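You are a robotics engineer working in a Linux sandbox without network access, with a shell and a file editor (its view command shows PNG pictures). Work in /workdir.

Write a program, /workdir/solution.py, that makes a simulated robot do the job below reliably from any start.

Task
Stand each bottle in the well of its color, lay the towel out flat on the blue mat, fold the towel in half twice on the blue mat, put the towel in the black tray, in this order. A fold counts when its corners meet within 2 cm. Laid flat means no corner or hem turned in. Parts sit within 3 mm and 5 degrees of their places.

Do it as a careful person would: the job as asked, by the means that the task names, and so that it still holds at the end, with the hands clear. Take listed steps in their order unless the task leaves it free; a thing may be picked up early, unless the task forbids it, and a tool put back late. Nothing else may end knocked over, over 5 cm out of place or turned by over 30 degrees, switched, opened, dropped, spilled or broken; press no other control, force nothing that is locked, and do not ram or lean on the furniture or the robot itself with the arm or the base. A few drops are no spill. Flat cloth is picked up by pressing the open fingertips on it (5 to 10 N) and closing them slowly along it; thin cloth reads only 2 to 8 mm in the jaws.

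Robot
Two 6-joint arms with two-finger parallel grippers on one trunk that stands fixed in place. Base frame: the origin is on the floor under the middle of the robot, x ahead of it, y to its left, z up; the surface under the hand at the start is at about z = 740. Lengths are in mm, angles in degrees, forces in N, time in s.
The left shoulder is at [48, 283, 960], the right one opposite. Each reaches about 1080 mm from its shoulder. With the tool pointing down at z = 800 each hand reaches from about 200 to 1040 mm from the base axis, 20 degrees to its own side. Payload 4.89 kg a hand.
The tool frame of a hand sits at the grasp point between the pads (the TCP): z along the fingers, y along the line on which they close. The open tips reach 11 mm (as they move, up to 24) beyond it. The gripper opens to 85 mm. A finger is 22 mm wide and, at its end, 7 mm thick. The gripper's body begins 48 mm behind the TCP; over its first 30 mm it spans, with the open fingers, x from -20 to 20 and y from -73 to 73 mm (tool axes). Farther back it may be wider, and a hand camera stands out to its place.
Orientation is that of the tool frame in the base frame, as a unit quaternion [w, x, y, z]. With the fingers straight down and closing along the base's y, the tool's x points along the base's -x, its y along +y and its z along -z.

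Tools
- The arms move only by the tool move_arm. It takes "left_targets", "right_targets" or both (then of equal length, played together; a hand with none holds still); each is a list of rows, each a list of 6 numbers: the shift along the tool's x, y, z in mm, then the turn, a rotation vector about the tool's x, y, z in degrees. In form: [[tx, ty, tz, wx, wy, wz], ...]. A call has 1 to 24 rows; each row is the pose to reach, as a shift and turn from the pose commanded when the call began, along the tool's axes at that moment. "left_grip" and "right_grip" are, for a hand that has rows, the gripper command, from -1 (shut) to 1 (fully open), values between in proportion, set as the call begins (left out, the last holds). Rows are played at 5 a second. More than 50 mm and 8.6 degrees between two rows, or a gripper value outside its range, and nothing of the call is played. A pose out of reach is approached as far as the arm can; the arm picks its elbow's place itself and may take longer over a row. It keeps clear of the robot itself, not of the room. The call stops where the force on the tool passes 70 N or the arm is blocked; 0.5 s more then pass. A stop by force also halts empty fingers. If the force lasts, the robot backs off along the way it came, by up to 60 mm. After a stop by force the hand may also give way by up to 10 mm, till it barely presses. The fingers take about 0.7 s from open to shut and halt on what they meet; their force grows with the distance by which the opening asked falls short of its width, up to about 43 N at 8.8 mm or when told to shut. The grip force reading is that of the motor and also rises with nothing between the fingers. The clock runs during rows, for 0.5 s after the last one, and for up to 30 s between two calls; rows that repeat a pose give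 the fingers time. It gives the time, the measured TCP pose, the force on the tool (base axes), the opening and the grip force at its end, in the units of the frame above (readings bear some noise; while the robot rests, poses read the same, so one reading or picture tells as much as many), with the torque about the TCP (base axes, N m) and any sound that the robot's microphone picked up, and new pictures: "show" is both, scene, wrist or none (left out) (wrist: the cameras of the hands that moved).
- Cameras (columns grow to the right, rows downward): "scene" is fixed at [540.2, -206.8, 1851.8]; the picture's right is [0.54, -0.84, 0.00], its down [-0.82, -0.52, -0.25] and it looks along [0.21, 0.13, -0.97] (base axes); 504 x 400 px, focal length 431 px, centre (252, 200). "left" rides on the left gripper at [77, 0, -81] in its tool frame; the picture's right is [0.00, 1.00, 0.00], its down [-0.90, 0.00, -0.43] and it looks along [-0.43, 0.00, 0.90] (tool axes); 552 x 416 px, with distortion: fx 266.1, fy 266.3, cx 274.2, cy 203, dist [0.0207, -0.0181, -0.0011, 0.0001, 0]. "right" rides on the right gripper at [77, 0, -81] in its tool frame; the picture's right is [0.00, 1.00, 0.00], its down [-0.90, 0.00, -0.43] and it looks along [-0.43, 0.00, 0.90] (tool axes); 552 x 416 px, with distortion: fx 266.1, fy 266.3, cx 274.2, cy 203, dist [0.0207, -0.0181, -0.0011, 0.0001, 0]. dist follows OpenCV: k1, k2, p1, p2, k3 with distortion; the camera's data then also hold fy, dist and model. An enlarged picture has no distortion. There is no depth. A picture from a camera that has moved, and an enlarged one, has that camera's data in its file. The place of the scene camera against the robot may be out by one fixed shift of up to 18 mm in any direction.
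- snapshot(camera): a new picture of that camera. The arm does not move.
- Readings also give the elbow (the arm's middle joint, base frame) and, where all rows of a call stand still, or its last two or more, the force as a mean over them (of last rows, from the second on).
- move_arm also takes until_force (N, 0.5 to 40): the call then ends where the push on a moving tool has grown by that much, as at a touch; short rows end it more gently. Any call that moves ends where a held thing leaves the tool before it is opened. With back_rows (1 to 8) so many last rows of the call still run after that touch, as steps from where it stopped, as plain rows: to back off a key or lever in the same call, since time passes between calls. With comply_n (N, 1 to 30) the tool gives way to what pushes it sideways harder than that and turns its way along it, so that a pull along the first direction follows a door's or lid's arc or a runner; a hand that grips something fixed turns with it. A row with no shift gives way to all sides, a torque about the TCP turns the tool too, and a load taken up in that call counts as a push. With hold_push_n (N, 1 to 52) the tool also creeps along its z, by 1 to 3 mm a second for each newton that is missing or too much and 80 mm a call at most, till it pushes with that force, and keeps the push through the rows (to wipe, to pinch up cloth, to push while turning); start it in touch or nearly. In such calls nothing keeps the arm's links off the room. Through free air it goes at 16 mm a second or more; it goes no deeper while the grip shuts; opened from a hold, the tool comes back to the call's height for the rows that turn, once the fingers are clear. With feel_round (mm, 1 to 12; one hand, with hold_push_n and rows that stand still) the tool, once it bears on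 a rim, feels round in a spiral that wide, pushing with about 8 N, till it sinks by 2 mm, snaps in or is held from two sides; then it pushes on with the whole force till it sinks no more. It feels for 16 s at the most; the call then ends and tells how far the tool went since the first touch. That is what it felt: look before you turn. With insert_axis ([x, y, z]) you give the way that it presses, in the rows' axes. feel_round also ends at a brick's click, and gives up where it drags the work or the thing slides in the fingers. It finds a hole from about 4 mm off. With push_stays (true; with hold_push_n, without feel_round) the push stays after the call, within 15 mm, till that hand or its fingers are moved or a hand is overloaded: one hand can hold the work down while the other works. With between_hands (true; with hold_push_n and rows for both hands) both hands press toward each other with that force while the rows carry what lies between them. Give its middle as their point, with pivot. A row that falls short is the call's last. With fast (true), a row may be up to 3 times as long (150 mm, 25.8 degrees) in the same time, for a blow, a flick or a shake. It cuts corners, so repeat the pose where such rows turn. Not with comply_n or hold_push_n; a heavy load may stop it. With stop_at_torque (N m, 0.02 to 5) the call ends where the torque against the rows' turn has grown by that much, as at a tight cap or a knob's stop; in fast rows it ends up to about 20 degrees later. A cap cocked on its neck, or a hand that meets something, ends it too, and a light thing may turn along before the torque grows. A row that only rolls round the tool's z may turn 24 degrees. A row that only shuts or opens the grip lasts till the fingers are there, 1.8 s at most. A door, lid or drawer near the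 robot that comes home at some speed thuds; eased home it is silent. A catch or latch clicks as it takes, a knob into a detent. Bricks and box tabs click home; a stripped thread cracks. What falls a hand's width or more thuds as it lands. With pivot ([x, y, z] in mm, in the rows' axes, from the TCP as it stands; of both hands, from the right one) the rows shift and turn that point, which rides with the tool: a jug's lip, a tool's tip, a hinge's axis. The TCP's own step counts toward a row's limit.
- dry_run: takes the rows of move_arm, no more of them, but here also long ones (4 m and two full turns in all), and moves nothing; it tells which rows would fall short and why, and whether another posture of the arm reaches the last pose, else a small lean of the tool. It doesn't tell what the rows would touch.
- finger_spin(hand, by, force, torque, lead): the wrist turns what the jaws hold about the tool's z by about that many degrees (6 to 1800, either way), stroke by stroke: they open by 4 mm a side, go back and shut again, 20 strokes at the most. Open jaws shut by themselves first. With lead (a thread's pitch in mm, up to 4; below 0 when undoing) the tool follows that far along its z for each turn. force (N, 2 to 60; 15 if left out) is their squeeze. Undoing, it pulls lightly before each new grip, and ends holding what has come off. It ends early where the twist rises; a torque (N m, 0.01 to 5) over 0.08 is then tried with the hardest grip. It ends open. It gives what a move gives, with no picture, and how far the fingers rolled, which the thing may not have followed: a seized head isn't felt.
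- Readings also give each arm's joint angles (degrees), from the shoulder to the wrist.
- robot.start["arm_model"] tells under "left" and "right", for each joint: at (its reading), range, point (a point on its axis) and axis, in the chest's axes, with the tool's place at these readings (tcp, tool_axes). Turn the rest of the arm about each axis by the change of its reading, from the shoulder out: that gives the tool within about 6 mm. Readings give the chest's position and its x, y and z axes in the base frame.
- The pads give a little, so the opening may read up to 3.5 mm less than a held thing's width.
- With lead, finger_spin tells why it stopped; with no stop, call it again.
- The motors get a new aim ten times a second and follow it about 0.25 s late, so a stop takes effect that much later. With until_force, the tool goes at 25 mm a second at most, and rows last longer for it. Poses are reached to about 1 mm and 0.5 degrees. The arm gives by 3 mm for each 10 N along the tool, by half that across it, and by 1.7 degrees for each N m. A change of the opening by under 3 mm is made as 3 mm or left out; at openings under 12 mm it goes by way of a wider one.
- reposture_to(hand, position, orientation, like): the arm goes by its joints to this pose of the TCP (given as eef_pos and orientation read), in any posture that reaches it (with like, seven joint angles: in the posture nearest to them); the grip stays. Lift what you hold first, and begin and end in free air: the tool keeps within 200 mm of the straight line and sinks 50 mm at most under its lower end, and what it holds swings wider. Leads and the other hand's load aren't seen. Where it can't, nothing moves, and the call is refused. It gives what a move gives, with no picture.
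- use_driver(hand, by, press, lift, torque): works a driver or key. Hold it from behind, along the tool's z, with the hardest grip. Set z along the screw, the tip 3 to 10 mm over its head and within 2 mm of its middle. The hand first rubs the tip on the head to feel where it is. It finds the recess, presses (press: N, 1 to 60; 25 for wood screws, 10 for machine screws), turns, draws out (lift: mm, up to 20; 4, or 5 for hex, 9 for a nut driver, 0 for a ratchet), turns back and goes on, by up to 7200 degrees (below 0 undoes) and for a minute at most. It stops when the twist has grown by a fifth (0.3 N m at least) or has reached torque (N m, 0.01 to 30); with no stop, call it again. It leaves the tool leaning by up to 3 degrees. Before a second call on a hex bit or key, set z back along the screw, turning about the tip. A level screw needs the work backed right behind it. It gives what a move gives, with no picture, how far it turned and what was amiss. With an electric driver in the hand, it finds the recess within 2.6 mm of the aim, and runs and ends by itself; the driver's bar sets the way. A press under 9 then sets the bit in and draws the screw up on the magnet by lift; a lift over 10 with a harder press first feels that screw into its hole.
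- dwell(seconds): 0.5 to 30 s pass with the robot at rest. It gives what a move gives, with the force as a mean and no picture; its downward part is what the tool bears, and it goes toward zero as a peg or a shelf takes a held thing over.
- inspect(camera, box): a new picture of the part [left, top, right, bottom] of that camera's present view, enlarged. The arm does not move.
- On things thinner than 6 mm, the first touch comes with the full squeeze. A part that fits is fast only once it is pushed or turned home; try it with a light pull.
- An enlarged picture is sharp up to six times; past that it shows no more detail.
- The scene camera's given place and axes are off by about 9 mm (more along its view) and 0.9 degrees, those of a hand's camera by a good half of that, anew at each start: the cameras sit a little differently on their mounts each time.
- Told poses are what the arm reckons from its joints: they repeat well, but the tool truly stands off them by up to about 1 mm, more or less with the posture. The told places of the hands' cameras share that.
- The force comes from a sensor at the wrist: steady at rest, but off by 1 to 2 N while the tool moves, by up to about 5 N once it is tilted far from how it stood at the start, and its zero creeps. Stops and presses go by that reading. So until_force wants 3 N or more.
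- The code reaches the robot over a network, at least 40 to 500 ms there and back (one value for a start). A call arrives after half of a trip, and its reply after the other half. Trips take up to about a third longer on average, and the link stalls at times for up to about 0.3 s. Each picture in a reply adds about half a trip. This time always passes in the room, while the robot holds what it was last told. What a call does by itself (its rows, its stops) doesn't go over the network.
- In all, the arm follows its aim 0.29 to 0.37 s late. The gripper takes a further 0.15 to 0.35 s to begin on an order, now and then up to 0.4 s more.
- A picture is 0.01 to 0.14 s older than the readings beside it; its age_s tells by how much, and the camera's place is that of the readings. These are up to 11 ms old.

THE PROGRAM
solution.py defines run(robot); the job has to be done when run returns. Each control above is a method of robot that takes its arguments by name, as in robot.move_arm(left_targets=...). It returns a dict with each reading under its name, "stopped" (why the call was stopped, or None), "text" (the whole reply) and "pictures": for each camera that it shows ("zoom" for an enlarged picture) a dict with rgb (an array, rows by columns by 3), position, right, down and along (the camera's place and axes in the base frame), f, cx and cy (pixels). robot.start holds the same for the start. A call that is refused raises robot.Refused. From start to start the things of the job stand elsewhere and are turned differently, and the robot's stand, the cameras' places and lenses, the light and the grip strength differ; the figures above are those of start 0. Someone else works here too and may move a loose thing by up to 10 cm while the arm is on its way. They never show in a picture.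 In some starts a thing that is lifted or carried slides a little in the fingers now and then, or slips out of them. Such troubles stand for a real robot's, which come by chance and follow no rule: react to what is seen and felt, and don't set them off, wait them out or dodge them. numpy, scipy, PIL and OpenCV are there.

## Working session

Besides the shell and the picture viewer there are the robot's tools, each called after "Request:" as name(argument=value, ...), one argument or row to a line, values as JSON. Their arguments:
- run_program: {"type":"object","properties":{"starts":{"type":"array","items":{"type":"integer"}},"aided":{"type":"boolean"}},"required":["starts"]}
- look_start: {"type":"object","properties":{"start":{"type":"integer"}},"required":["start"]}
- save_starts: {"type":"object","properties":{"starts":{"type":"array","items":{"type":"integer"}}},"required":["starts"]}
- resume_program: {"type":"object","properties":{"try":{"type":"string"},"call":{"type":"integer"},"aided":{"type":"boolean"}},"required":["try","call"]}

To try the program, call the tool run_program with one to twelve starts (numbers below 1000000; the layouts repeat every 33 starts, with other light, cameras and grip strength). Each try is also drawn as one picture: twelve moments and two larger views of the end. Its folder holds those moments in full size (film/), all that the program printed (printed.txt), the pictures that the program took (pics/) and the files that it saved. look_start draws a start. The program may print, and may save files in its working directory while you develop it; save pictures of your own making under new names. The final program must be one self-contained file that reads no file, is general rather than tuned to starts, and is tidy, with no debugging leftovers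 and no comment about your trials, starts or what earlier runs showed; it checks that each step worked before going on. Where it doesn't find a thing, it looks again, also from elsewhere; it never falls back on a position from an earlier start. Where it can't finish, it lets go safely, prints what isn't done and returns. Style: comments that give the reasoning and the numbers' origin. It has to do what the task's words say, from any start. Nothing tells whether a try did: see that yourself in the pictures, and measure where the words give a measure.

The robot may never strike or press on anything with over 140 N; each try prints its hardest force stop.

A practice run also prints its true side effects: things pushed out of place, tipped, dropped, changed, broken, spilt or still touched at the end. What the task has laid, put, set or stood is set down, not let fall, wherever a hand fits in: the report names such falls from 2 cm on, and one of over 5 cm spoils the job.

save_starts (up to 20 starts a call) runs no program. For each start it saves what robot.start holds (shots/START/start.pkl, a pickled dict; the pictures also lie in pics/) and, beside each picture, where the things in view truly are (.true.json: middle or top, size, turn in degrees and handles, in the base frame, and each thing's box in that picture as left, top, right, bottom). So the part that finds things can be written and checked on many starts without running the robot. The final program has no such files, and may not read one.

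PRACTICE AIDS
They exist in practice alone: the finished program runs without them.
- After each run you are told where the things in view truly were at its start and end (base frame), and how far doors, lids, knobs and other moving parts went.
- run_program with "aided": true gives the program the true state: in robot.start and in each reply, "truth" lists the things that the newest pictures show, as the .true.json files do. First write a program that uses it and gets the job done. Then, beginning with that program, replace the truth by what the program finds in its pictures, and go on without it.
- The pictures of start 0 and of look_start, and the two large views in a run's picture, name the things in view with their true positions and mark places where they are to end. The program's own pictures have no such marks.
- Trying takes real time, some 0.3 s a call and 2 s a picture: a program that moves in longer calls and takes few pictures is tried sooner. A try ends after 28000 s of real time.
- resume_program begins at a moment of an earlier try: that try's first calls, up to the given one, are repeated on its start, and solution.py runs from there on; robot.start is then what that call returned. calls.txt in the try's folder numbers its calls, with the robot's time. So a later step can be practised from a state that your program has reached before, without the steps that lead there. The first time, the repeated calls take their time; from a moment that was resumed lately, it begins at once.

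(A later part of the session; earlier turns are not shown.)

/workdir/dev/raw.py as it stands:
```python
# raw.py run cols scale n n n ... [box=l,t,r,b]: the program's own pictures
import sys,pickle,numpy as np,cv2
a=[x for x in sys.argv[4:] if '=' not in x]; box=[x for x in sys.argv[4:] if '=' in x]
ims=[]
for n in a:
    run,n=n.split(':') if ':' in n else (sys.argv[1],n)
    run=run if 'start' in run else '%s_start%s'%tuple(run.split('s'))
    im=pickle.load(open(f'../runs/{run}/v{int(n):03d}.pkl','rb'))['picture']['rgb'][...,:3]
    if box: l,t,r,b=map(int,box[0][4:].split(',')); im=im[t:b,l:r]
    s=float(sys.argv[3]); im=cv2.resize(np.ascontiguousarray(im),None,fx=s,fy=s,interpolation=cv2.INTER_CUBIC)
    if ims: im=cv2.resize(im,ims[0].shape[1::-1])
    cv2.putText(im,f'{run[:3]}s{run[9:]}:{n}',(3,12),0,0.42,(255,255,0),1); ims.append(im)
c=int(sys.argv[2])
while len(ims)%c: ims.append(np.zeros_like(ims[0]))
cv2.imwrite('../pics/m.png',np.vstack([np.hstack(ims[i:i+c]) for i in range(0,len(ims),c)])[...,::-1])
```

Request:
run_program(
  starts=[28,21,32,63,34,35,36,37,38,39,42,43],
)

```text
start 28: the program ran to its end; ended at 1313 s after 440 calls; force stops 0; side effects: none; picture: runs/092_start28/film.png
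truly, at the start (base frame, mm): color wheel caddy middle [703.0, -434.0, 758.0], turned -86.0 degrees; white squeeze bottle middle [855.0, -76.0, 798.0], turned 90.0 degrees; red squeeze bottle middle [707.0, -144.0, 798.0], turned -133.0 degrees; orange squeeze bottle middle [802.0, -170.0, 798.0], turned 42.0 degrees; yellow squeeze bottle middle [775.0, 5.0, 798.0], turned 153.0 degrees; green squeeze bottle middle [855.0, -229.0, 798.0], turned -8.0 degrees; blue squeeze bottle middle [854.0, 67.0, 798.0], turned -74.0 degrees; purple squeeze bottle middle [918.0, -111.0, 798.0], turned -38.0 degrees; towel middle [840.0, 290.0, 758.0], its own corners [[810.0, 281.0, 741.0], [910.0, 191.0, 755.0], [890.0, 304.0, 757.0], [746.0, 419.0, 743.0]], 30% lying open; blue mat top [815.0, -65.0, 742.0], turned -90.0 degrees; linen tray top [933.0, -464.0, 744.0], turned -82.0 degrees
truly, at the end (base frame, mm): color wheel caddy middle [703.0, -434.0, 758.0], turned -86.0 degrees; white squeeze bottle middle [703.0, -434.0, 804.0], turned 90.0 degrees; red squeeze bottle middle [753.0, -458.0, 804.0], turned -133.0 degrees; orange squeeze bottle middle [707.0, -489.0, 804.0], turned -8.0 degrees; yellow squeeze bottle middle [657.0, -466.0, 804.0], turned 153.0 degrees; green squeeze bottle middle [653.0, -410.0, 804.0], turned -32.0 degrees; blue squeeze bottle middle [699.0, -379.0, 804.0], turned -153.0 degrees; purple squeeze bottle middle [748.0, -404.0, 804.0], turned -163.0 degrees; towel middle [943.0, -472.0, 748.0], its own corners [[874.0, -381.0, 751.0], [873.0, -378.0, 745.0], [873.0, -380.0, 747.0], [870.0, -380.0, 749.0]], 26% lying open; blue mat top [815.0, -65.0, 742.0], turned -90.0 degrees; linen tray top [933.0, -464.0, 744.0], turned -82.0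 degrees
All done.

start 21: the program ran to its end; ended at 591 s after 199 calls; force stops 0; side effects: none; picture: runs/092_start21/film.png
truly, at the start (base frame, mm): color wheel caddy middle [695.0, -352.0, 758.0], turned -92.0 degrees; white squeeze bottle middle [808.0, 87.0, 798.0], turned 42.0 degrees; red squeeze bottle middle [832.0, -39.0, 798.0], turned 146.0 degrees; orange squeeze bottle middle [763.0, -37.0, 798.0], turned 166.0 degrees; yellow squeeze bottle middle [875.0, 145.0, 798.0], turned 142.0 degrees; green squeeze bottle middle [742.0, 112.0, 798.0], turned -30.0 degrees; blue squeeze bottle middle [890.0, -155.0, 798.0], turned -55.0 degrees; purple squeeze bottle middle [798.0, -151.0, 798.0], turned -67.0 degrees; towel middle [854.0, 345.0, 761.0], its own corners [[822.0, 319.0, 741.0], [930.0, 234.0, 758.0], [893.0, 345.0, 758.0], [763.0, 449.0, 741.0]], 26% lying open; blue mat top [815.0, -15.0, 742.0], turned -90.0 degrees; linen tray top [949.0, -397.0, 744.0], turned -97.0 degrees
truly, at the end (base frame, mm): color wheel caddy middle [695.0, -352.0, 758.0], turned -92.0 degrees; white squeeze bottle middle [695.0, -352.0, 804.0], turned 42.0 degrees; red squeeze bottle middle [741.0, -381.0, 804.0], turned 137.0 degrees; orange squeeze bottle middle [693.0, -408.0, 804.0], turned 96.0 degrees; yellow squeeze bottle middle [646.0, -379.0, 804.0], turned 142.0 degrees; green squeeze bottle middle [648.0, -323.0, 804.0], turned -32.0 degrees; blue squeeze bottle middle [697.0, -298.0, 804.0], turned -114.0 degrees; purple squeeze bottle middle [744.0, -327.0, 804.0], turned -32.0 degrees; towel middle [961.0, -401.0, 748.0], its own corners [[921.0, -293.0, 754.0], [921.0, -292.0, 748.0], [919.0, -292.0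, 750.0], [917.0, -292.0, 753.0]], 26% lying open; blue mat top [815.0, -15.0, 742.0], turned -90.0 degrees; linen tray top [949.0, -397.0, 744.0], turned -97.0 degrees
All done.

start 32: the program ran to its end; ended at 708 s after 272 calls; force stops 0; side effects: none; picture: runs/092_start32/film.png
truly, at the start (base frame, mm): color wheel caddy middle [668.0, -381.0, 758.0], turned -84.0 degrees; white squeeze bottle middle [933.0, -253.0, 798.0], turned 154.0 degrees; red squeeze bottle middle [748.0, -237.0, 798.0], turned 121.0 degrees; orange squeeze bottle middle [722.0, -89.0, 798.0], turned 69.0 degrees; yellow squeeze bottle middle [901.0, -69.0, 798.0], turned -168.0 degrees; green squeeze bottle middle [831.0, -91.0, 798.0], turned 20.0 degrees; blue squeeze bottle middle [836.0, -19.0, 798.0], turned -163.0 degrees; purple squeeze bottle middle [778.0, 58.0, 798.0], turned -170.0 degrees; towel middle [844.0, 289.0, 758.0], its own corners [[808.0, 272.0, 741.0], [939.0, 220.0, 751.0], [899.0, 318.0, 765.0], [714.0, 373.0, 741.0]], 29% lying open; blue mat top [815.0, -65.0, 742.0], turned -90.0 degrees; linen tray top [876.0, -490.0, 744.0], turned -88.0 degrees
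truly, at the end (base frame, mm): color wheel caddy middle [668.0, -381.0, 758.0], turned -84.0 degrees; white squeeze bottle middle [668.0, -380.0, 804.0], turned 154.0 degrees; red squeeze bottle middle [718.0, -404.0, 804.0], turned 121.0 degrees; orange squeeze bottle middle [674.0, -435.0, 804.0], turned 9.0 degrees; yellow squeeze bottle middle [624.0, -413.0, 804.0], turned -168.0 degrees; green squeeze bottle middle [618.0, -359.0, 804.0], turned 45.0 degrees; blue squeeze bottle middle [662.0, -326.0, 804.0], turned 127.0 degrees; purple squeeze bottle middle [712.0, -349.0, 804.0], turned -135.0 degrees; towel middle [887.0, -490.0, 749.0], its own corners [[830.0, -388.0, 745.0], [830.0, -392.0, 752.0], [825.0, -388.0, 751.0], [829.0, -388.0, 747.0]], 26% lying open; blue mat top [815.0, -65.0, 742.0], turned -90.0 degrees; linen tray top [876.0, -490.0, 744.0], turned -88.0 degrees
All done.

start 63: the program ran to its end; ended at 456 s after 175 calls; force stops 0; side effects: none; picture: runs/092_start63/film.png
truly, at the start (base frame, mm): color wheel caddy middle [698.0, -384.0, 758.0], turned -89.0 degrees; white squeeze bottle middle [888.0, -92.0, 798.0], turned -106.0 degrees; red squeeze bottle middle [706.0, -124.0, 798.0], turned -87.0 degrees; orange squeeze bottle middle [831.0, 55.0, 798.0], turned 78.0 degrees; yellow squeeze bottle middle [758.0, 135.0, 798.0], turned 34.0 degrees; green squeeze bottle middle [685.0, -18.0, 798.0], turned -137.0 degrees; blue squeeze bottle middle [816.0, -33.0, 798.0], turned 96.0 degrees; purple squeeze bottle middle [829.0, -161.0, 798.0], turned -27.0 degrees; towel middle [780.0, 327.0, 757.0], its own corners [[767.0, 309.0, 741.0], [866.0, 255.0, 741.0], [883.0, 410.0, 741.0],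 [650.0, 427.0, 741.0]], 32% lying open; blue mat top [815.0, -15.0, 742.0], turned -90.0 degrees; linen tray top [928.0, -407.0, 744.0], turned -84.0 degrees; black tray middle [928.0, -407.0, 752.0], turned -84.0 degrees
truly, at the end (base frame, mm): color wheel caddy middle [698.0, -384.0, 758.0], turned -89.0 degrees; white squeeze bottle middle [697.0, -384.0, 804.0], turned -106.0 degrees; red squeeze bottle middle [746.0, -410.0, 804.0], turned -87.0 degrees; orange squeeze bottle middle [699.0, -439.0, 804.0], turned -12.0 degrees; yellow squeeze bottle middle [650.0, -413.0, 804.0], turned 34.0 degrees; green squeeze bottle middle [649.0, -356.0, 804.0], turned 173.0 degrees; blue squeeze bottle middle [696.0, -329.0, 804.0], turned 31.0 degrees; purple squeeze bottle middle [744.0, -356.0, 804.0], turned 13.0 degrees; towel middle [939.0, -416.0, 748.0], its own corners [[868.0, -320.0, 747.0], [869.0, -322.0, 748.0], [874.0, -323.0, 751.0], [870.0, -320.0, 745.0]], 26% lying open; blue mat top [815.0, -15.0, 742.0], turned -90.0 degrees; linen tray top [928.0, -407.0, 744.0], turned -84.0 degrees
All done.

start 34: the program ran to its end; ended at 677 s after 254 calls; force stops 0; side effects: none; picture: runs/092_start34/film.png
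truly, at the start (base frame, mm): color wheel caddy middle [723.0, -368.0, 758.0], turned 89.0 degrees; white squeeze bottle middle [771.0, 6.0, 798.0], turned -98.0 degrees; red squeeze bottle middle [864.0, -176.0, 798.0], turned -167.0 degrees; orange squeeze bottle middle [879.0, 90.0, 798.0], turned -173.0 degrees; yellow squeeze bottle middle [725.0, -118.0, 798.0], turned -20.0 degrees; green squeeze bottle middle [675.0, -195.0, 798.0], turned -89.0 degrees; blue squeeze bottle middle [861.0, -99.0, 798.0], turned -84.0 degrees; purple squeeze bottle middle [785.0, -135.0, 798.0], turned 167.0 degrees; towel middle [798.0, 367.0, 760.0], its own corners [[776.0, 340.0, 741.0], [904.0, 348.0, 751.0], [845.0, 394.0, 756.0], [673.0, 427.0, 741.0]], 27% lying open; blue mat top [815.0, -15.0, 742.0], turned -90.0 degrees; linen tray top [944.0, -385.0, 744.0], turned -87.0 degrees
truly, at the end (base frame, mm): color wheel caddy middle [723.0, -368.0, 758.0], turned 89.0 degrees; white squeeze bottle middle [723.0, -368.0, 804.0], turned -98.0 degrees; red squeeze bottle middle [676.0, -340.0, 804.0], turned 174.0 degrees; orange squeeze bottle middle [723.0, -313.0, 804.0], turned 108.0 degrees; yellow squeeze bottle middle [772.0, -341.0, 804.0], turned -20.0 degrees; green squeeze bottle middle [771.0, -396.0, 804.0], turned -69.0 degrees; blue squeeze bottle middle [724.0, -423.0, 804.0], turned -144.0 degrees; purple squeeze bottle middle [675.0, -394.0, 804.0], turned -154.0 degrees; towel middle [954.0, -396.0, 748.0], its own corners [[886.0, -303.0, 752.0], [890.0, -297.0, 753.0], [896.0, -295.0, 746.0], [892.0, -307.0, 760.0]], 26% lying open; blue mat top [815.0, -15.0, 742.0], turned -90.0 degrees; linen tray top [944.0, -385.0, 744.0], turned -87.0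 degrees
All done.

start 35: the program ran to its end; ended at 874 s after 305 calls; force stops 0; side effects: none; picture: runs/092_start35/film.png
truly, at the start (base frame, mm): color wheel caddy middle [690.0, -366.0, 758.0], turned 178.0 degrees; white squeeze bottle middle [859.0, -111.0, 798.0], turned 165.0 degrees; red squeeze bottle middle [760.0, -115.0, 798.0], turned 153.0 degrees; orange squeeze bottle middle [933.0, 46.0, 798.0], turned 43.0 degrees; yellow squeeze bottle middle [804.0, -26.0, 798.0], turned -64.0 degrees; green squeeze bottle middle [799.0, 82.0, 798.0], turned -109.0 degrees; blue squeeze bottle middle [729.0, 30.0, 798.0], turned 82.0 degrees; purple squeeze bottle middle [662.0, -106.0, 798.0], turned -164.0 degrees; towel middle [852.0, 342.0, 762.0], its own corners [[831.0, 327.0, 741.0], [929.0, 234.0, 758.0], [930.0, 335.0, 754.0], [761.0, 457.0, 741.0]], 27% lying open; blue mat top [815.0, -15.0, 742.0], turned -90.0 degrees; linen tray top [903.0, -422.0, 744.0], turned -94.0 degrees; black tray middle [903.0, -422.0, 752.0], turned -94.0 degrees
truly, at the end (base frame, mm): color wheel caddy middle [690.0, -366.0, 758.0], turned 178.0 degrees; white squeeze bottle middle [691.0, -365.0, 804.0], turned 165.0 degrees; red squeeze bottle middle [660.0, -411.0, 804.0], turned -142.0 degrees; orange squeeze bottle middle [635.0, -364.0, 804.0], turned 43.0 degrees; yellow squeeze bottle middle [664.0, -317.0, 804.0], turned -104.0 degrees; green squeeze bottle middle [719.0, -319.0, 804.0], turned -79.0 degrees; blue squeeze bottle middle [745.0, -367.0, 804.0], turned 82.0 degrees; purple squeeze bottle middle [717.0, -414.0, 804.0], turned 155.0 degrees; towel middle [917.0, -426.0, 748.0], its own corners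 [[868.0, -321.0, 749.0], [869.0, -318.0, 746.0], [871.0, -319.0, 745.0], [866.0, -325.0, 753.0]], 26% lying open; blue mat top [815.0, -15.0, 742.0], turned -90.0 degrees; linen tray top [903.0, -422.0, 744.0], turned -94.0 degrees
All done.

start 36: the program ran to its end; ended at 518 s after 190 calls; force stops 0; side effects: none; picture: runs/092_start36/film.png
truly, at the start (base frame, mm): color wheel caddy middle [711.0, -389.0, 758.0], turned -174.0 degrees; white squeeze bottle middle [932.0, 130.0, 798.0], turned -58.0 degrees; red squeeze bottle middle [789.0, -11.0, 798.0], turned 36.0 degrees; orange squeeze bottle middle [715.0, -142.0, 798.0], turned 64.0 degrees; yellow squeeze bottle middle [794.0, -77.0, 798.0], turned 123.0 degrees; green squeeze bottle middle [928.0, 43.0, 798.0], turned 68.0 degrees; blue squeeze bottle middle [794.0, 66.0, 798.0], turned -152.0 degrees; purple squeeze bottle middle [652.0, -159.0, 798.0], turned -11.0 degrees; towel middle [890.0, 365.0, 759.0], its own corners [[856.0, 343.0, 751.0], [952.0, 255.0, 756.0], [1015.0, 428.0, 758.0], [798.0, 494.0, 741.0]], 30% lying open; blue mat top [815.0, -15.0, 742.0], turned -90.0 degrees; linen tray top [956.0, -417.0, 744.0], turned -98.0 degrees
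truly, at the end (base frame, mm): color wheel caddy middle [711.0, -389.0, 758.0], turned -174.0 degrees; white squeeze bottle middle [711.0, -388.0, 804.0], turned -58.0 degrees; red squeeze bottle middle [687.0, -439.0, 804.0], turned 91.0 degrees; orange squeeze bottle middle [655.0, -395.0, 804.0], turned 79.0 degrees; yellow squeeze bottle middle [677.0, -344.0, 804.0], turned 168.0 degrees; green squeeze bottle middle [733.0, -338.0, 804.0], turned 52.0 degrees; blue squeeze bottle middle [766.0, -383.0, 804.0], turned -147.0 degrees; purple squeeze bottle middle [742.0, -434.0, 804.0], turned -31.0 degrees; towel middle [967.0, -428.0, 748.0], its own corners [[926.0, -317.0, 748.0], [924.0, -318.0, 749.0], [925.0, -321.0, 750.0], [931.0, -318.0, 746.0]], 26% lying open; blue mat top [815.0, -15.0, 742.0], turned -90.0 degrees; linen tray top [956.0, -417.0, 744.0], turned -98.0 degrees
All done.

start 37: the program ran to its end; ended at 1553 s after 604 calls; force stops 0; side effects: drop towel is still touched; picture: runs/092_start37/film.png
truly, at the start (base frame, mm): color wheel caddy middle [693.0, -436.0, 758.0], turned 88.0 degrees; white squeeze bottle middle [701.0, -139.0, 798.0], turned 84.0 degrees; red squeeze bottle middle [766.0, 0.0, 798.0], turned -154.0 degrees; orange squeeze bottle middle [904.0, 131.0, 798.0], turned 166.0 degrees; yellow squeeze bottle middle [815.0, -135.0, 798.0], turned 47.0 degrees; green squeeze bottle middle [756.0, 160.0, 798.0], turned 78.0 degrees; blue squeeze bottle middle [678.0, 102.0, 798.0], turned -140.0 degrees; purple squeeze bottle middle [701.0, -197.0, 798.0], turned 146.0 degrees; towel middle [806.0, 361.0, 760.0], its own corners [[756.0, 321.0, 741.0], [879.0, 249.0, 758.0],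 [842.0, 353.0, 770.0], [731.0, 487.0, 741.0]], 28% lying open; blue mat top [815.0, -15.0, 742.0], turned -90.0 degrees; linen tray top [954.0, -403.0, 744.0], turned -85.0 degrees; black tray middle [954.0, -403.0, 752.0], turned -85.0 degrees
truly, at the end (base frame, mm): color wheel caddy middle [693.0, -436.0, 758.0], turned 88.0 degrees; white squeeze bottle middle [695.0, -436.0, 804.0], turned 84.0 degrees; red squeeze bottle middle [646.0, -407.0, 804.0], turned -164.0 degrees; orange squeeze bottle middle [696.0, -380.0, 804.0], turned -155.0 degrees; yellow squeeze bottle middle [742.0, -409.0, 804.0], turned 46.0 degrees; green squeeze bottle middle [741.0, -464.0, 804.0], turned 103.0 degrees; blue squeeze bottle middle [692.0, -492.0, 804.0], turned -66.0 degrees; purple squeeze bottle middle [644.0, -460.0, 804.0], turned 180.0 degrees; towel middle [657.0, -3.0, 745.0], its own corners [[570.0, -197.0, 747.0], [786.0, -197.0, 743.0], [792.0, 192.0, 743.0], [575.0, 178.0, 752.0]], 83% lying open; blue mat top [815.0, -15.0, 742.0], turned -90.0 degrees; linen tray top [954.0, -403.0, 744.0], turned -85.0 degrees
dev stop

start 38: the program ran to its end; ended at 1067 s after 413 calls; force stops 0; side effects: none; picture: runs/092_start38/film.png
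truly, at the start (base frame, mm): color wheel caddy middle [695.0, -408.0, 758.0], turned -2.0 degrees; white squeeze bottle middle [820.0, -8.0, 798.0], turned 113.0 degrees; red squeeze bottle middle [689.0, -4.0, 798.0], turned 55.0 degrees; orange squeeze bottle middle [919.0, 44.0, 798.0], turned 146.0 degrees; yellow squeeze bottle middle [778.0, -130.0, 798.0], turned -28.0 degrees; green squeeze bottle middle [698.0, -209.0, 798.0], turned -144.0 degrees; blue squeeze bottle middle [895.0, -192.0, 798.0], turned -36.0 degrees; purple squeeze bottle middle [766.0, 95.0, 798.0], turned 118.0 degrees; towel middle [830.0, 358.0, 758.0], its own corners [[804.0, 335.0, 741.0], [924.0, 280.0, 760.0], [872.0, 384.0, 762.0], [700.0, 447.0, 741.0]], 30% lying open; blue mat top [815.0, -15.0, 742.0], turned -90.0 degrees; linen tray top [938.0, -394.0, 744.0], turned -94.0 degrees
truly, at the end (base frame, mm): color wheel caddy middle [695.0, -408.0, 758.0], turned -2.0 degrees; white squeeze bottle middle [696.0, -408.0, 804.0], turned 113.0 degrees; red squeeze bottle middle [724.0, -361.0, 804.0], turned 110.0 degrees; orange squeeze bottle middle [750.0, -410.0, 804.0], turned 146.0 degrees; yellow squeeze bottle middle [721.0, -456.0, 804.0], turned -61.0 degrees; green squeeze bottle middle [666.0, -453.0, 804.0], turned -155.0 degrees; blue squeeze bottle middle [641.0, -406.0, 804.0], turned -31.0 degrees; purple squeeze bottle middle [669.0, -361.0, 804.0], turned 48.0 degrees; towel middle [946.0, -402.0, 748.0], its own corners [[898.0, -300.0, 756.0], [894.0, -297.0, 746.0], [895.0, -297.0, 748.0], [892.0, -301.0, 757.0]], 26% lying open; blue mat top [815.0, -15.0, 742.0], turned -90.0 degrees; linen tray top [938.0, -394.0, 744.0], turned -94.0 degrees
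All done.

start 39: the program ran to its end; ended at 954 s after 375 calls; force stops 0; side effects: none; picture: runs/092_start39/film.png
truly, at the start (base frame, mm): color wheel caddy middle [691.0, -405.0, 758.0], turned 20.0 degrees; white squeeze bottle middle [710.0, 32.0, 798.0], turned -84.0 degrees; red squeeze bottle middle [873.0, -92.0, 798.0], turned -60.0 degrees; orange squeeze bottle middle [803.0, -39.0, 798.0], turned 178.0 degrees; yellow squeeze bottle middle [661.0, -163.0, 798.0], turned -113.0 degrees; green squeeze bottle middle [782.0, -185.0, 798.0], turned 141.0 degrees; blue squeeze bottle middle [910.0, -33.0, 798.0], turned -14.0 degrees; purple squeeze bottle middle [907.0, 32.0, 798.0], turned 125.0 degrees; towel middle [849.0, 327.0, 759.0], its own corners [[831.0, 312.0, 746.0], [934.0, 236.0, 760.0], [895.0, 341.0, 762.0], [785.0, 448.0, 741.0]], 28% lying open; blue mat top [815.0, -15.0, 742.0], turned -90.0 degrees; linen tray top [928.0, -407.0, 744.0], turned -86.0 degrees; black tray middle [928.0, -407.0, 752.0], turned -86.0 degrees
truly, at the end (base frame, mm): color wheel caddy middle [691.0, -405.0, 758.0], turned 20.0 degrees; white squeeze bottle middle [691.0, -404.0, 804.0], turned -84.0 degrees; red squeeze bottle middle [700.0, -350.0, 804.0], turned -129.0 degrees; orange squeeze bottle middle [743.0, -386.0, 804.0], turned -162.0 degrees; yellow squeeze bottle middle [733.0, -439.0, 804.0], turned -122.0 degrees; green squeeze bottle middle [681.0, -459.0, 804.0], turned 151.0 degrees; blue squeeze bottle middle [638.0, -424.0, 804.0], turned 11.0 degrees; purple squeeze bottle middle [649.0, -368.0, 804.0], turned 55.0 degrees; towel middle [954.0, -408.0, 750.0], its own corners [[904.0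, -305.0, 751.0], [906.0, -302.0, 751.0], [908.0, -303.0, 745.0], [904.0, -312.0, 752.0]], 25% lying open; blue mat top [815.0, -15.0, 742.0], turned -90.0 degrees; linen tray top [928.0, -407.0, 744.0], turned -86.0 degrees
All done.

start 42: the program ran to its end; ended at 461 s after 172 calls; force stops 0; side effects: none; picture: runs/092_start42/film.png
truly, at the start (base frame, mm): color wheel caddy middle [721.0, -391.0, 758.0], turned -92.0 degrees; white squeeze bottle middle [831.0, -100.0, 798.0], turned 65.0 degrees; red squeeze bottle middle [638.0, -69.0, 798.0], turned 61.0 degrees; orange squeeze bottle middle [720.0, -185.0, 798.0], turned 61.0 degrees; yellow squeeze bottle middle [852.0, -1.0, 798.0], turned -179.0 degrees; green squeeze bottle middle [693.0, 76.0, 798.0], turned -117.0 degrees; blue squeeze bottle middle [775.0, 136.0, 798.0], turned -41.0 degrees; purple squeeze bottle middle [713.0, -98.0, 798.0], turned 95.0 degrees; towel middle [777.0, 366.0, 761.0], its own corners [[734.0, 341.0, 741.0], [851.0, 258.0, 759.0], [852.0, 362.0, 744.0], [699.0, 460.0, 741.0]], 25% lying open; blue mat top [815.0, -15.0, 742.0], turned -90.0 degrees; linen tray top [932.0, -390.0, 744.0], turned -90.0 degrees; black tray middle [932.0, -390.0, 752.0], turned -90.0 degrees
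truly, at the end (base frame, mm): color wheel caddy middle [721.0, -391.0, 758.0], turned -92.0 degrees; white squeeze bottle middle [721.0, -392.0, 804.0], turned 65.0 degrees; red squeeze bottle middle [768.0, -420.0, 804.0], turned 50.0 degrees; orange squeeze bottle middle [719.0, -446.0, 804.0], turned 1.0 degrees; yellow squeeze bottle middle [672.0, -418.0, 804.0], turned -179.0 degrees; green squeeze bottle middle [674.0, -362.0, 804.0], turned -122.0 degrees; blue squeeze bottle middle [723.0, -335.0, 804.0], turned -112.0 degrees; purple squeeze bottle middle [770.0, -366.0, 804.0], turned 120.0 degrees; towel middle [939.0, -402.0, 748.0], its own corners [[879.0, -300.0, 750.0], [876.0, -302.0, 752.0], [882.0, -306.0, 754.0], [881.0, -301.0, 748.0]], 26% lying open; blue mat top [815.0, -15.0, 742.0], turned -90.0 degrees; linen tray top [932.0, -390.0, 744.0], turned -90.0 degrees
All done.

start 43: the program ran to its end; ended at 596 s after 194 calls; force stops 0; side effects: none; picture: runs/092_start43/film.png
truly, at the start (base frame, mm): color wheel caddy middle [697.0, -379.0, 758.0], turned -12.0 degrees; white squeeze bottle middle [735.0, -35.0, 798.0], turned -141.0 degrees; red squeeze bottle middle [655.0, -185.0, 798.0], turned 75.0 degrees; orange squeeze bottle middle [670.0, 59.0, 798.0], turned -150.0 degrees; yellow squeeze bottle middle [822.0, 56.0, 798.0], turned -75.0 degrees; green squeeze bottle middle [934.0, 105.0, 798.0], turned -31.0 degrees; blue squeeze bottle middle [632.0, -15.0, 798.0], turned 62.0 degrees; purple squeeze bottle middle [921.0, -139.0, 798.0], turned 57.0 degrees; towel middle [752.0, 317.0, 762.0], its own corners [[711.0, 265.0, 747.0], [834.0, 233.0, 763.0], [795.0, 324.0, 767.0],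 [633.0, 419.0, 741.0]], 26% lying open; blue mat top [815.0, -15.0, 742.0], turned -90.0 degrees; linen tray top [944.0, -391.0, 744.0], turned -87.0 degrees
truly, at the end (base frame, mm): color wheel caddy middle [697.0, -379.0, 758.0], turned -12.0 degrees; white squeeze bottle middle [697.0, -380.0, 804.0], turned -133.0 degrees; red squeeze bottle middle [735.0, -339.0, 804.0], turned 130.0 degrees; orange squeeze bottle middle [750.0, -392.0, 804.0], turned -150.0 degrees; yellow squeeze bottle middle [714.0, -432.0, 804.0], turned -20.0 degrees; green squeeze bottle middle [660.0, -420.0, 804.0], turned -61.0 degrees; blue squeeze bottle middle [643.0, -368.0, 804.0], turned 62.0 degrees; purple squeeze bottle middle [680.0, -327.0, 804.0], turned 7.0 degrees; towel middle [953.0, -399.0, 748.0], its own corners [[888.0, -300.0, 747.0], [889.0, -302.0, 748.0], [895.0, -302.0, 750.0], [888.0, -300.0, 745.0]], 25% lying open; blue mat top [815.0, -15.0, 742.0], turned -90.0 degrees; linen tray top [944.0, -391.0, 744.0], turned -87.0 degrees
All done.
```

```bash
cd /workdir/dev; python3 su.py 092; python3 su.py 092 37; python3 su.py 092 28; grep -c "held thing left" ../runs/092_start*/log.txt | tr '\n' ' '; grep -c doubt ../runs/092_start*/log.txt | tr '\n' ' '
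```

```text
s21 1542s (v38 0.25) |open D374,1.0 D431,1.0 S442/368 S362/368 |draw |F1 |F2 shade0.99 |TRAY
s28 3285s (v46 0.31) |open D396,0.72 D439,1.0 S440/368 S368/368 |draw |F1 |F2 shade0.79 |open D461,1.0 S455/368 S372/368 |draw |turn |lay S366/368 |draw |lay S368/368 |draw |open D419,0.13 D420,1.0 S427/342 S375/368 |draw |F1 |F2 shade0.98 |TRAY
s32 2024s (v36 0.29) |open D417,1.0 !row 3 (right hand): the held thing left th! |open D424,1.0 S418/342 S365/368 |draw |F1 |open D449,0.07 S446/342 S341/342 |draw |F1 |F2 shade0.97 |TRAY
s34 2086s (v36 0.27) |open D429,1.0 S411/325 S315/368 S425/368 !no long hem was got hold of! |open !the fingers closed on nothing! |open D437,1.0 S435/342 S365/368 |draw |F1 |F2 shade0.99 |TRAY
s35 2638s (v38 0.27) |open D401,1.0 S411/368 S292/368 S447/368 !no long hem was got hold of! |open D435,0.89 !the fingers closed on nothing! |open D413,0.12 D380,0.48 D448,1.0 S454/342 S369/368 |draw |F1 |F2 shade1.01 |TRAY
s36 1444s (v40 0.30) |open D461,0.94 S458/368 S352/368 |draw |F1 |F2 shade0.95 |TRAY
s37 3652s (v58 0.27) |open D384,1.0 D399,0.22 D400,1.0 D439,0.5 !the fingers closed on nothing! |open D389,0.03 D405,0.57 !the fingers closed on nothing! |open D407,0.44 D406,0.12 D395,0.28 !row 3 (left hand): the held thing left the! |open D402,0.44 !the fingers closed on nothing! |open D412,0.44 !the fingers closed on nothing! |open D406,0.49 !the fingers closed on nothing! |open D405,0.47 !the fingers closed on nothing! |open D402,0.43 !the fingers closed on nothing! |open D401,0.52 !row 3 (left hand): the held thing left the! |open D398,0.6 !the fingers closed on nothing! |open D398,0.55 !the fingers closed on nothing! |open D400,0.59 D401,0.63 D407,0.78 S441/342 S343/342 |draw |turn |lay S357/368
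s38 2988s (v48 0.30) |open D428,1.0 S443/368 S367/368 |draw |F1 |F2 shade0.95 |TRAY !row 3 (right hand): the held thing left th! |open D290,1.0 D406,0.18 D445,1.0 S453/342 S361/368 |draw |F1 |F2 shade0.62 |open D452,1.0 S469/368 S363/368 |draw |F1 |F2 shade0.99 |TRAY
s39 2802s (v36 0.28) |open D435,1.0 S437/368 S318/368 S459/368 !no long hem was got hold of! |open D444,1.0 S456/342 S355/342 |draw |F1 |F2 shade0.84 |open D305,1.0 D287,1.0 D307,1.0 D416,1.0 S438/368 S360/368 |draw |turn |F1 |F2 shade0.98 |TRAY
s42 1277s (v36 0.24) |open D412,0.89 S436/368 S364/368 |draw |F1 |F2 shade0.97 |TRAY
s43 1529s (v48 0.27) |open D426,1.0 S439/368 S369/368 |draw |F1 |F2 shade0.94 |TRAY
s63 1341s (v36 0.31) |open D416,1.0 S446/368 S366/368 |draw |F1 |F2 shade0.96 |TRAY
s37 3652s (v58 0.27) 
   open #106 l0.3 (v61 0.43) D384,1.0 l1.0 (v64 0.48) D399,0.22 l- (v68 0.48) D400,1.0 l1.0 (v71 0.47) D439,0.5 r0.0 !the fingers closed on nothing! (v74 0.47) 
   open #176 l0.5 (v77 0.40) D389,0.03 l0.0 (v80 0.40) D405,0.57 l- !the fingers closed on nothing! (v84 0.41) 
   open #218 l1.0 (v87 0.41) D407,0.44 l0.3 (v90 0.43) D406,0.12 l0.1 (v93 0.49) D395,0.28 l- !row 3 (left hand): the held thing left the! (v97 0.51) 
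   open #278 l0.1 (v100 0.47) D402,0.44 l0.4 !the fingers closed on nothing! (v103 0.48) 
   open #305 l0.3 (v106 0.46) D412,0.44 l0.4 !the fingers closed on nothing! (v109 0.49) 
   open #332 l0.1 (v112 0.49) D406,0.49 l0.4 !the fingers closed on nothing! (v115 0.51) 
   open #359 l0.0 (v118 0.47) D405,0.47 l0.3 !the fingers closed on nothing! (v121 0.47) 
   open #386 l0.1 (v124 0.50) D402,0.43 l0.3 !the fingers closed on nothing! (v127 0.50) 
   open #413 l0.2 (v130 0.49) D401,0.52 l0.4 !row 3 (left hand): the held thing left the! (v133 0.49) 
   open #442 l0.1 (v136 0.45) D398,0.6 l0.3 !the fingers closed on nothing! (v139 0.47) 
   open #469 l0.1 (v142 0.46) D398,0.55 l0.4 !the fingers closed on nothing! (v145 0.48) 
   open #496 l0.1 (v148 0.45) D400,0.59 l0.5 (v151 0.49) D401,0.63 l0.6 (v154 0.45) D407,0.78 r0.3 S441/342 (v157 0.48) l1.0 S343/342 (v160 0.70) (v162 0.70) 
   draw #571 (v166 0.99) 
   turn #579 l1.0 (v170 0.99) 
   lay #591 l1.0 r1.0 S357/368
s28 3285s (v46 0.31) 
   open #82 l1.0 (v49 0.42) D396,0.72 l- (v53 0.50) D439,1.0 r1.0 S440/368 (v56 0.59) l1.0 S368/368 (v59 0.61) (v61 0.69) (v63 0.69) 
   draw #147 (v67 1.00) 
   F1 #155 (v71 0.47) 
   F2 #172 (v75 0.25) shade0.79 
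   open #183 l1.0 (v78 0.48) D461,1.0 r1.0 S455/368 (v81 0.61) l0.7 S372/368 (v84 0.63) (v86 0.72) (v88 0.71) 
   draw #233 (v92 1.00) 
   turn #241 l- (v96 1.00) 
   lay #249 l1.0 r1.0 S366/368 (v100 0.56) (v102 0.64) (v104 0.64) 
   draw #271 (v108 0.94) 
   lay #281 l1.0 r1.0 S368/368 (v112 0.57) (v114 0.66) (v116 0.66) 
   draw #303 (v120 0.93) 
   open #312 l1.0 (v123 0.57) D419,0.13 l0.4 (v126 0.47) D420,1.0 r1.0 S427/342 (v129 0.40) (v131 0.48) l1.0 S375/368 (v134 0.63) (v136 0.71) (v138 0.71) 
   draw #382 (v142 0.99) 
   F1 #390 (v146 0.47) 
   F2 #407 (v150 0.25) shade0.98 
   TRAY #418 (v155 0.27)
../runs/092_start21/log.txt:0 ../runs/092_start28/log.txt:1 ../runs/092_start32/log.txt:2 ../runs/092_start34/log.txt:0 ../runs/092_start35/log.txt:0 ../runs/092_start36/log.txt:0 ../runs/092_start37/log.txt:13 ../runs/092_start38/log.txt:3 ../runs/092_start39/log.txt:0 ../runs/092_start42/log.txt:0 ../runs/092_start43/log.txt:1 ../runs/092_start63/log.txt:0 ../runs/092_start21/log.txt:0 ../runs/092_start28/log.txt:0 ../runs/092_start32/log.txt:0 ../runs/092_start34/log.txt:0 ../runs/092_start35/log.txt:0 ../runs/092_start36/log.txt:0 ../runs/092_start37/log.txt:0 ../runs/092_start38/log.txt:0 ../runs/092_start39/log.txt:0 ../runs/092_start42/log.txt:0 ../runs/092_start43/log.txt:0 ../runs/092_start63/log.txt:0 
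```

```bash
cd /workdir/dev; python3 raw.py 092_start37 4 0.68 71 72 74 75 100 101 103 104 106 107 109 110; sed -n '/#278/,/#332/p' ../runs/092_start37/log.txt | cut -c1-210 | grep -v "^  view" | sed -n 1,36p
```

```text
T #278 look no truth v97 area 0.513 open 1.00 [792.1 198.7 -10.6] [200.7 424.5] [ 75.3 183.6] [198.6 400.7] [(852, 12, 0.5), (793, 395, 0.0), (758, 422, 0.1), (729, 397, 0.0), (668, 38, 0.1)]
== step open #278
  [#279 751.8s/1815] L[758.7 389.2 832.4] e[ 0.8  0.4 -0.7] F[0.4 0.5 0.7] w47.5 {'left_grip': 0.13} 
near look left [757.6 421.7] 0.13580246913580243 -> (array([755.2, 433.6]), 68, 0.14)
  [#280 754.1s/1818] L[757.6 400.9 765.2] e[-0.6  0.1  0.1] F[0.3 0.1 0.8] w47.9  
  [#281 755.8s/1823] L[757.8 401.1 762.8] e[ 0.2  0.2 -2.4] F[-0.2  0.5  6.9] w48.5 T[-22.9   9.   -4.1] lev0.09 {'hold_push_n': 8.0} 
  [#282 757.2s/1828] L[757.7 400.7 764.5] e[-0.1 -0.4  1.7] F[-1.3  0.4  9.3] w35.6 T[-32.4  14.2  -2.1] lev0.18 {'hold_push_n': 8.0, 'left_grip': -0.15} 
  [#283 758.9s/1834] L[757.7 400.6 765.3] e[ 0.  -0.1  0.8] F[-1.4  0.4  9.4] w24.1 T[-25.6  15.6   0.8] lev-0.06 {'hold_push_n': 8.0, 'left_grip': -0.44} 
  [#284 760.5s/1839] L[757.8 400.3 765.7] e[ 0.1 -0.3  0.4] F[-0.8  0.4  6.7] w11.9 T[-19.5  15.2  -1. ] lev0.34 {'hold_push_n': 8.0, 'left_grip': -0.72} 
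  [#285 766.4s/1859] L[758.2 400.6 765.1] e[ 0.4  0.3 -0.6] F[ 0.3 -1.9  8.6] w3.6 T[-11.5  16.   -1.1] lev0.11 {'hold_push_n': 8.0, 'left_grip': -1.0} 
  [#286 772.0s/1883] L[ 761.4  -62.7 1205.8] e[ 0.8  7.1 -6.9] F[-1.7  0.6  1.2] w2.3  
  [#287 773.7s/1888] L[ 761.2  -73.2 1205.7] e[ 0.6 -3.4 -7. ] F[-1.6  1.   1. ] w2.3  
  [#288 779.3s/1910] L[768.  396.  789.6] e[-1.3 -8.1  2.6] F[0.5 0.1 0. ] w2.3  
  [#289 780.4s/1913] L[768.2 404.3 787.3] e[-1.1  0.2  0.3] F[ 0.3 -0.3  0.3] w2.3  
T #291 look no truth v100 area 0.469 open 0.94 [801.4 192.9 -12.8] [192.6 412.7] [ 57.7 160.3] [192.1 389.3] [(848, 10, 0.4), (752, 409, 0.0), (680, 39, 0.1)]
drawn 402 0.44
  [#292 783.4s/1922] L[768.1 404.  787.2] e[-0.1 -0.3 -0.1] F[0.5 0.1 0.4] w44.9 {'left_grip': 0.06} 
  [#293 785.3s/1923] L[768.  404.  857.2] e[-0.   0.1  0. ] F[0.8 0.5 0. ] w44.9  
  [#294 790.7s/1928] L[825.3  33.1 835.3] e[1.  0.  0.2] F[0.4 0.3 0.7] w47.5 {'left_grip': 0.13} 
near look left [847.9  10. ] 0.4385395209294852 -> (array([847.8,   7.2]), 127, 0.47)
  [#295 793.0s/1933] L[824.1  29.3 767.3] e[ 0.3 -0.5  0.2] F[0.2 0.8 1. ] w47.5  
  [#296 794.6s/1937] L[824.2  29.6 765.1] e[ 0.1  0.3 -2.2] F[-0.7  1.2  7.1] w47.9 T[28.8  7.2  0.9] lev-0.21 {'hold_push_n': 8.0} 
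  [#297 796.5s/1943] L[823.2  28.2 766.7] e[-1.  -1.4  1.6] F[-2.9 -1.7  8.8] w34.6 T[36.8 -0.2 -1.1] lev-0.43 {'hold_push_n': 8.0, 'left_grip': -0.15} 
  [#298 798.6s/1950] L[822.9  27.9 768.4] e[-0.3 -0.3  1.7] F[ 0.3 -0.2  2.1] w22.8 T[20.5  1.4 -0.1] lev-0.49 {'hold_push_n': 8.0, 'left_grip': -0.44} ['stopped in row 1 (left hand): the held thing left the to
  [#299 799.9s/1955] L[822.6  27.4 768.6] e[-0.3 -0.5  0.2] F[-0.4 -0.6  3.1] w11.9 T[18.3  2.  -0.1] lev-0.64 {'hold_push_n': 8.0, 'left_grip': -0.72} 
  [#300 802.0s/1961] L[823.2  27.5 768.1] e[ 0.6  0.1 -0.5] F[-1.6  0.5  7.8] w0.0 T[18.3  2.   2.9] lev-0.60 {'hold_push_n': 8.0, 'left_grip': -1.0} 
SPOILED the fingers closed on nothing
  [#301 804.7s/1966] L[823.1  27.7 768.1] e[-0.1  0.2  0. ] F[0.5 0.5 0.5] w45.2 {'left_grip': 0.06} 
  [#302 806.6s/1970] L[823.1  28.6 834.3] e[-0.2  0.1 -3.8] F[0.4 0.4 0. ] w45.2  
  [#303 811.7s/1974] L[ 469.7  519.1 1001.4] e[-0.3 -0.9  1.4] F[0.7 0.2 0.1] w45.2  
T #305 look no truth v103 area 0.482 open 1.00 [800.9 201.2 -11.6] [194.4 429.2] [ 55.8 164.1] [193.6 403.4] [(850, 13, 0.4), (776, 427, 0.6), (680, 38, 0.1)]
== step open #305
  [#306 816.1s/1981] L[787.9 387.4 833. ] e[ 0.1 -1.  -0.1] F[0.3 0.3 1. ] w48.5 {'left_grip': 0.13} 
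near look left [775.7 426.7] 0.5742877308321593 -> (array([777.9, 441.2]), 49, 0.39)
  [#307 819.0s/1984] L[776.8 408.4 765.1] e[-0.7  0.1  0. ] F[0.4 0.3 0.6] w48.5  
  [#308 820.7s/1985] L[777.4 408.5 760.7] e[ 0.6  0.1 -4.4] F[-2.3  0.  10.9] w49.2 T[-18.9   4.3  -4. ] lev0.16 {'hold_push_n': 8.0} 
```

View /workdir/pics/m.png

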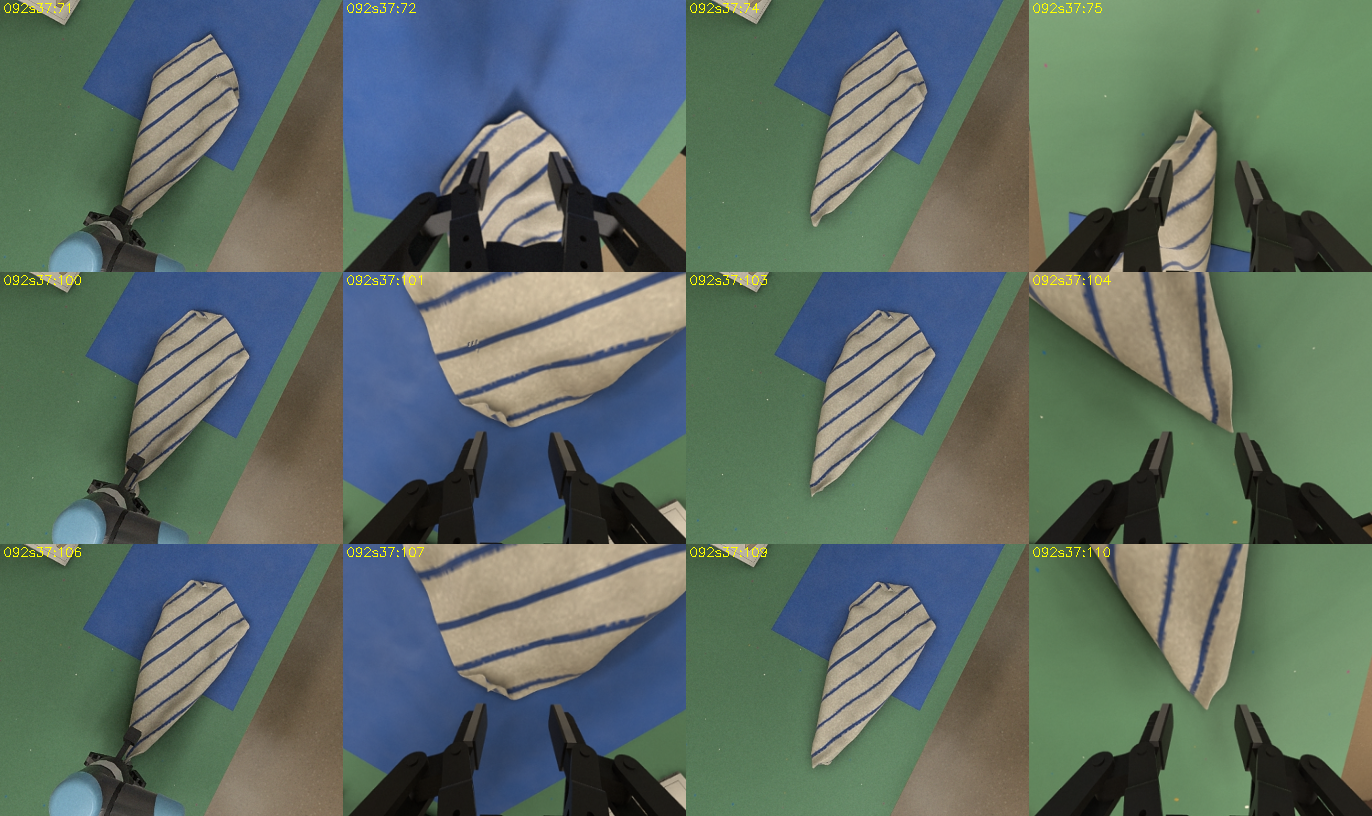

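```bash
cd /workdir/dev; for s in 38 39 32; do python3 su.py 092 $s | grep "F1\|F2\|TRAY"; done; grep -h "^fills" ../runs/092_start32/log.txt | head -2
```

```text
   F1 #149 (v69 0.47) 
   F2 #166 (v73 0.24) shade0.95 
   TRAY #177 !row 3 (right hand): the held thing left th! (v77 0.24) 
   F1 #279 (v104 0.47) 
   F2 #296 (v108 0.24) shade0.62 
   F1 #364 (v129 0.46) 
   F2 #381 (v133 0.25) shade0.99 
   TRAY #392 (v138 0.27)
   F1 #189 (v70 0.48) 
   F2 #206 (v74 0.24) shade0.84 
   F1 #326 (v106 0.46) 
   F2 #343 (v110 0.25) shade0.98 
   TRAY #354 (v115 0.27)
   F1 #151 (v61 0.48) 
   F1 #222 (v80 0.47) 
   F2 #239 (v84 0.25) shade0.97 
   TRAY #250 (v89 0.27)
fills [ 5.1 -3. ] [ 6.8 -0.6] [11.   5.1] [11.5  5.4] 1.027
fills [5.1 0.1] [5.1 1.8] [6.1 4. ] [7.  5.1] 1.025
```

```bash
cd /workdir/dev; python3 raw.py x 3 0.9 092s28:75 092s38:108 092s39:74 092s32:61 092s38:73 092s38:77; sed -n '/put it in the tray #177/,/== step open/p' ../runs/092_start38/log.txt | cut -c1-250 | head -30
```

```text
== step put it in the tray #177
  view 74 scene
tray [ 939.7 -396.2   -3.7] [ 939.7 -395.9   -4. ] 1.0 120 
  [#179 480.7s/1231] R[716.5  79.6 839.5] e[-2.7  0.2  0.3] F[ 1.3 -0.4  0.2] w25.6 {'right_grip': -0.39} 
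  view 75 right
confirm [4.1 1.6]
  [#180 482.8s/1238] R[730.9  80.  772.1] e[-0.1  0.6 -0.1] F[0.9 0.  0.2] w25.6  
  [#181 484.4s/1247] R[731.9  80.2 768.5] e[ 1.   0.2 -3.6] F[-2.7 -1.4  6. ] w25.9 T[-31.1  10.4  -2.9] lev-9.93 {'hold_push_n': 5.0} 
  [#182 486.7s/1263] R[737.   80.3 768.8] e[0.8 0.1 0.3] F[ 0.7 -0.7  5.9] w17.6 T[-22.    3.    0.5] lev-9.77 {'hold_push_n': 5.0, 'right_grip': -0.59} 
  [#183 487.9s/1271] R[739.2  80.2 769.4] e[-1.4 -0.1  0.6] F[-3.   0.8  4.5] w8.3 T[-12.   -1.7   2.3] lev-9.61 {'hold_push_n': 5.0, 'right_grip': -0.8} 
  [#184 489.7s/1284] R[743.5  80.6 769.6] e[0.6 0.3 0.2] F[-1.  -0.1  5.5] w0.0 T[-21.1   7.1   1.7] lev-10.17 {'hold_push_n': 5.0, 'right_grip': -1.0} 
  [#185 490.9s/1292] R[743.4  80.5 776.8] e[-0.1 -0.1 -2.8] F[ 1.2 -0.2  0. ] w0.0  ['stopped in row 3 (right hand): the held thing left the tool; the commanded pose is now the']
SPOILED stopped in row 3 (right hand): the held thing left the tool; the commanded pose is now the measured one
  [#186 492.7s/1302] R[743.4  80.6 776.9] e[0.  0.1 0.1] F[ 1.5 -0.3 -0.3] w44.8 {'right_grip': 0.06} 
  [#187 494.4s/1307] R[730.9  80.5 845.7] e[-0.2 -0.3 -0.1] F[ 1.2 -0.2 -0.8] w44.8  
  [#188 499.4s/1313] R[ 469.5 -519.6  999.5] e[-0.5  0.4 -0.5] F[ 0.4 -0.4 -0.2] w44.8  
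  view 76 scene
  view 77 scene
T #190 look no truth v77 area 0.244 open 1.00 [795.7   3.8   1.8] [149.9 207.4] [132.6 191.9] [149.9 206.8] [(871, -90, 0.8), (866, 109, 1.0), (738, 102, 0.1), (730, -94, 0.1)]
== step open #190
```

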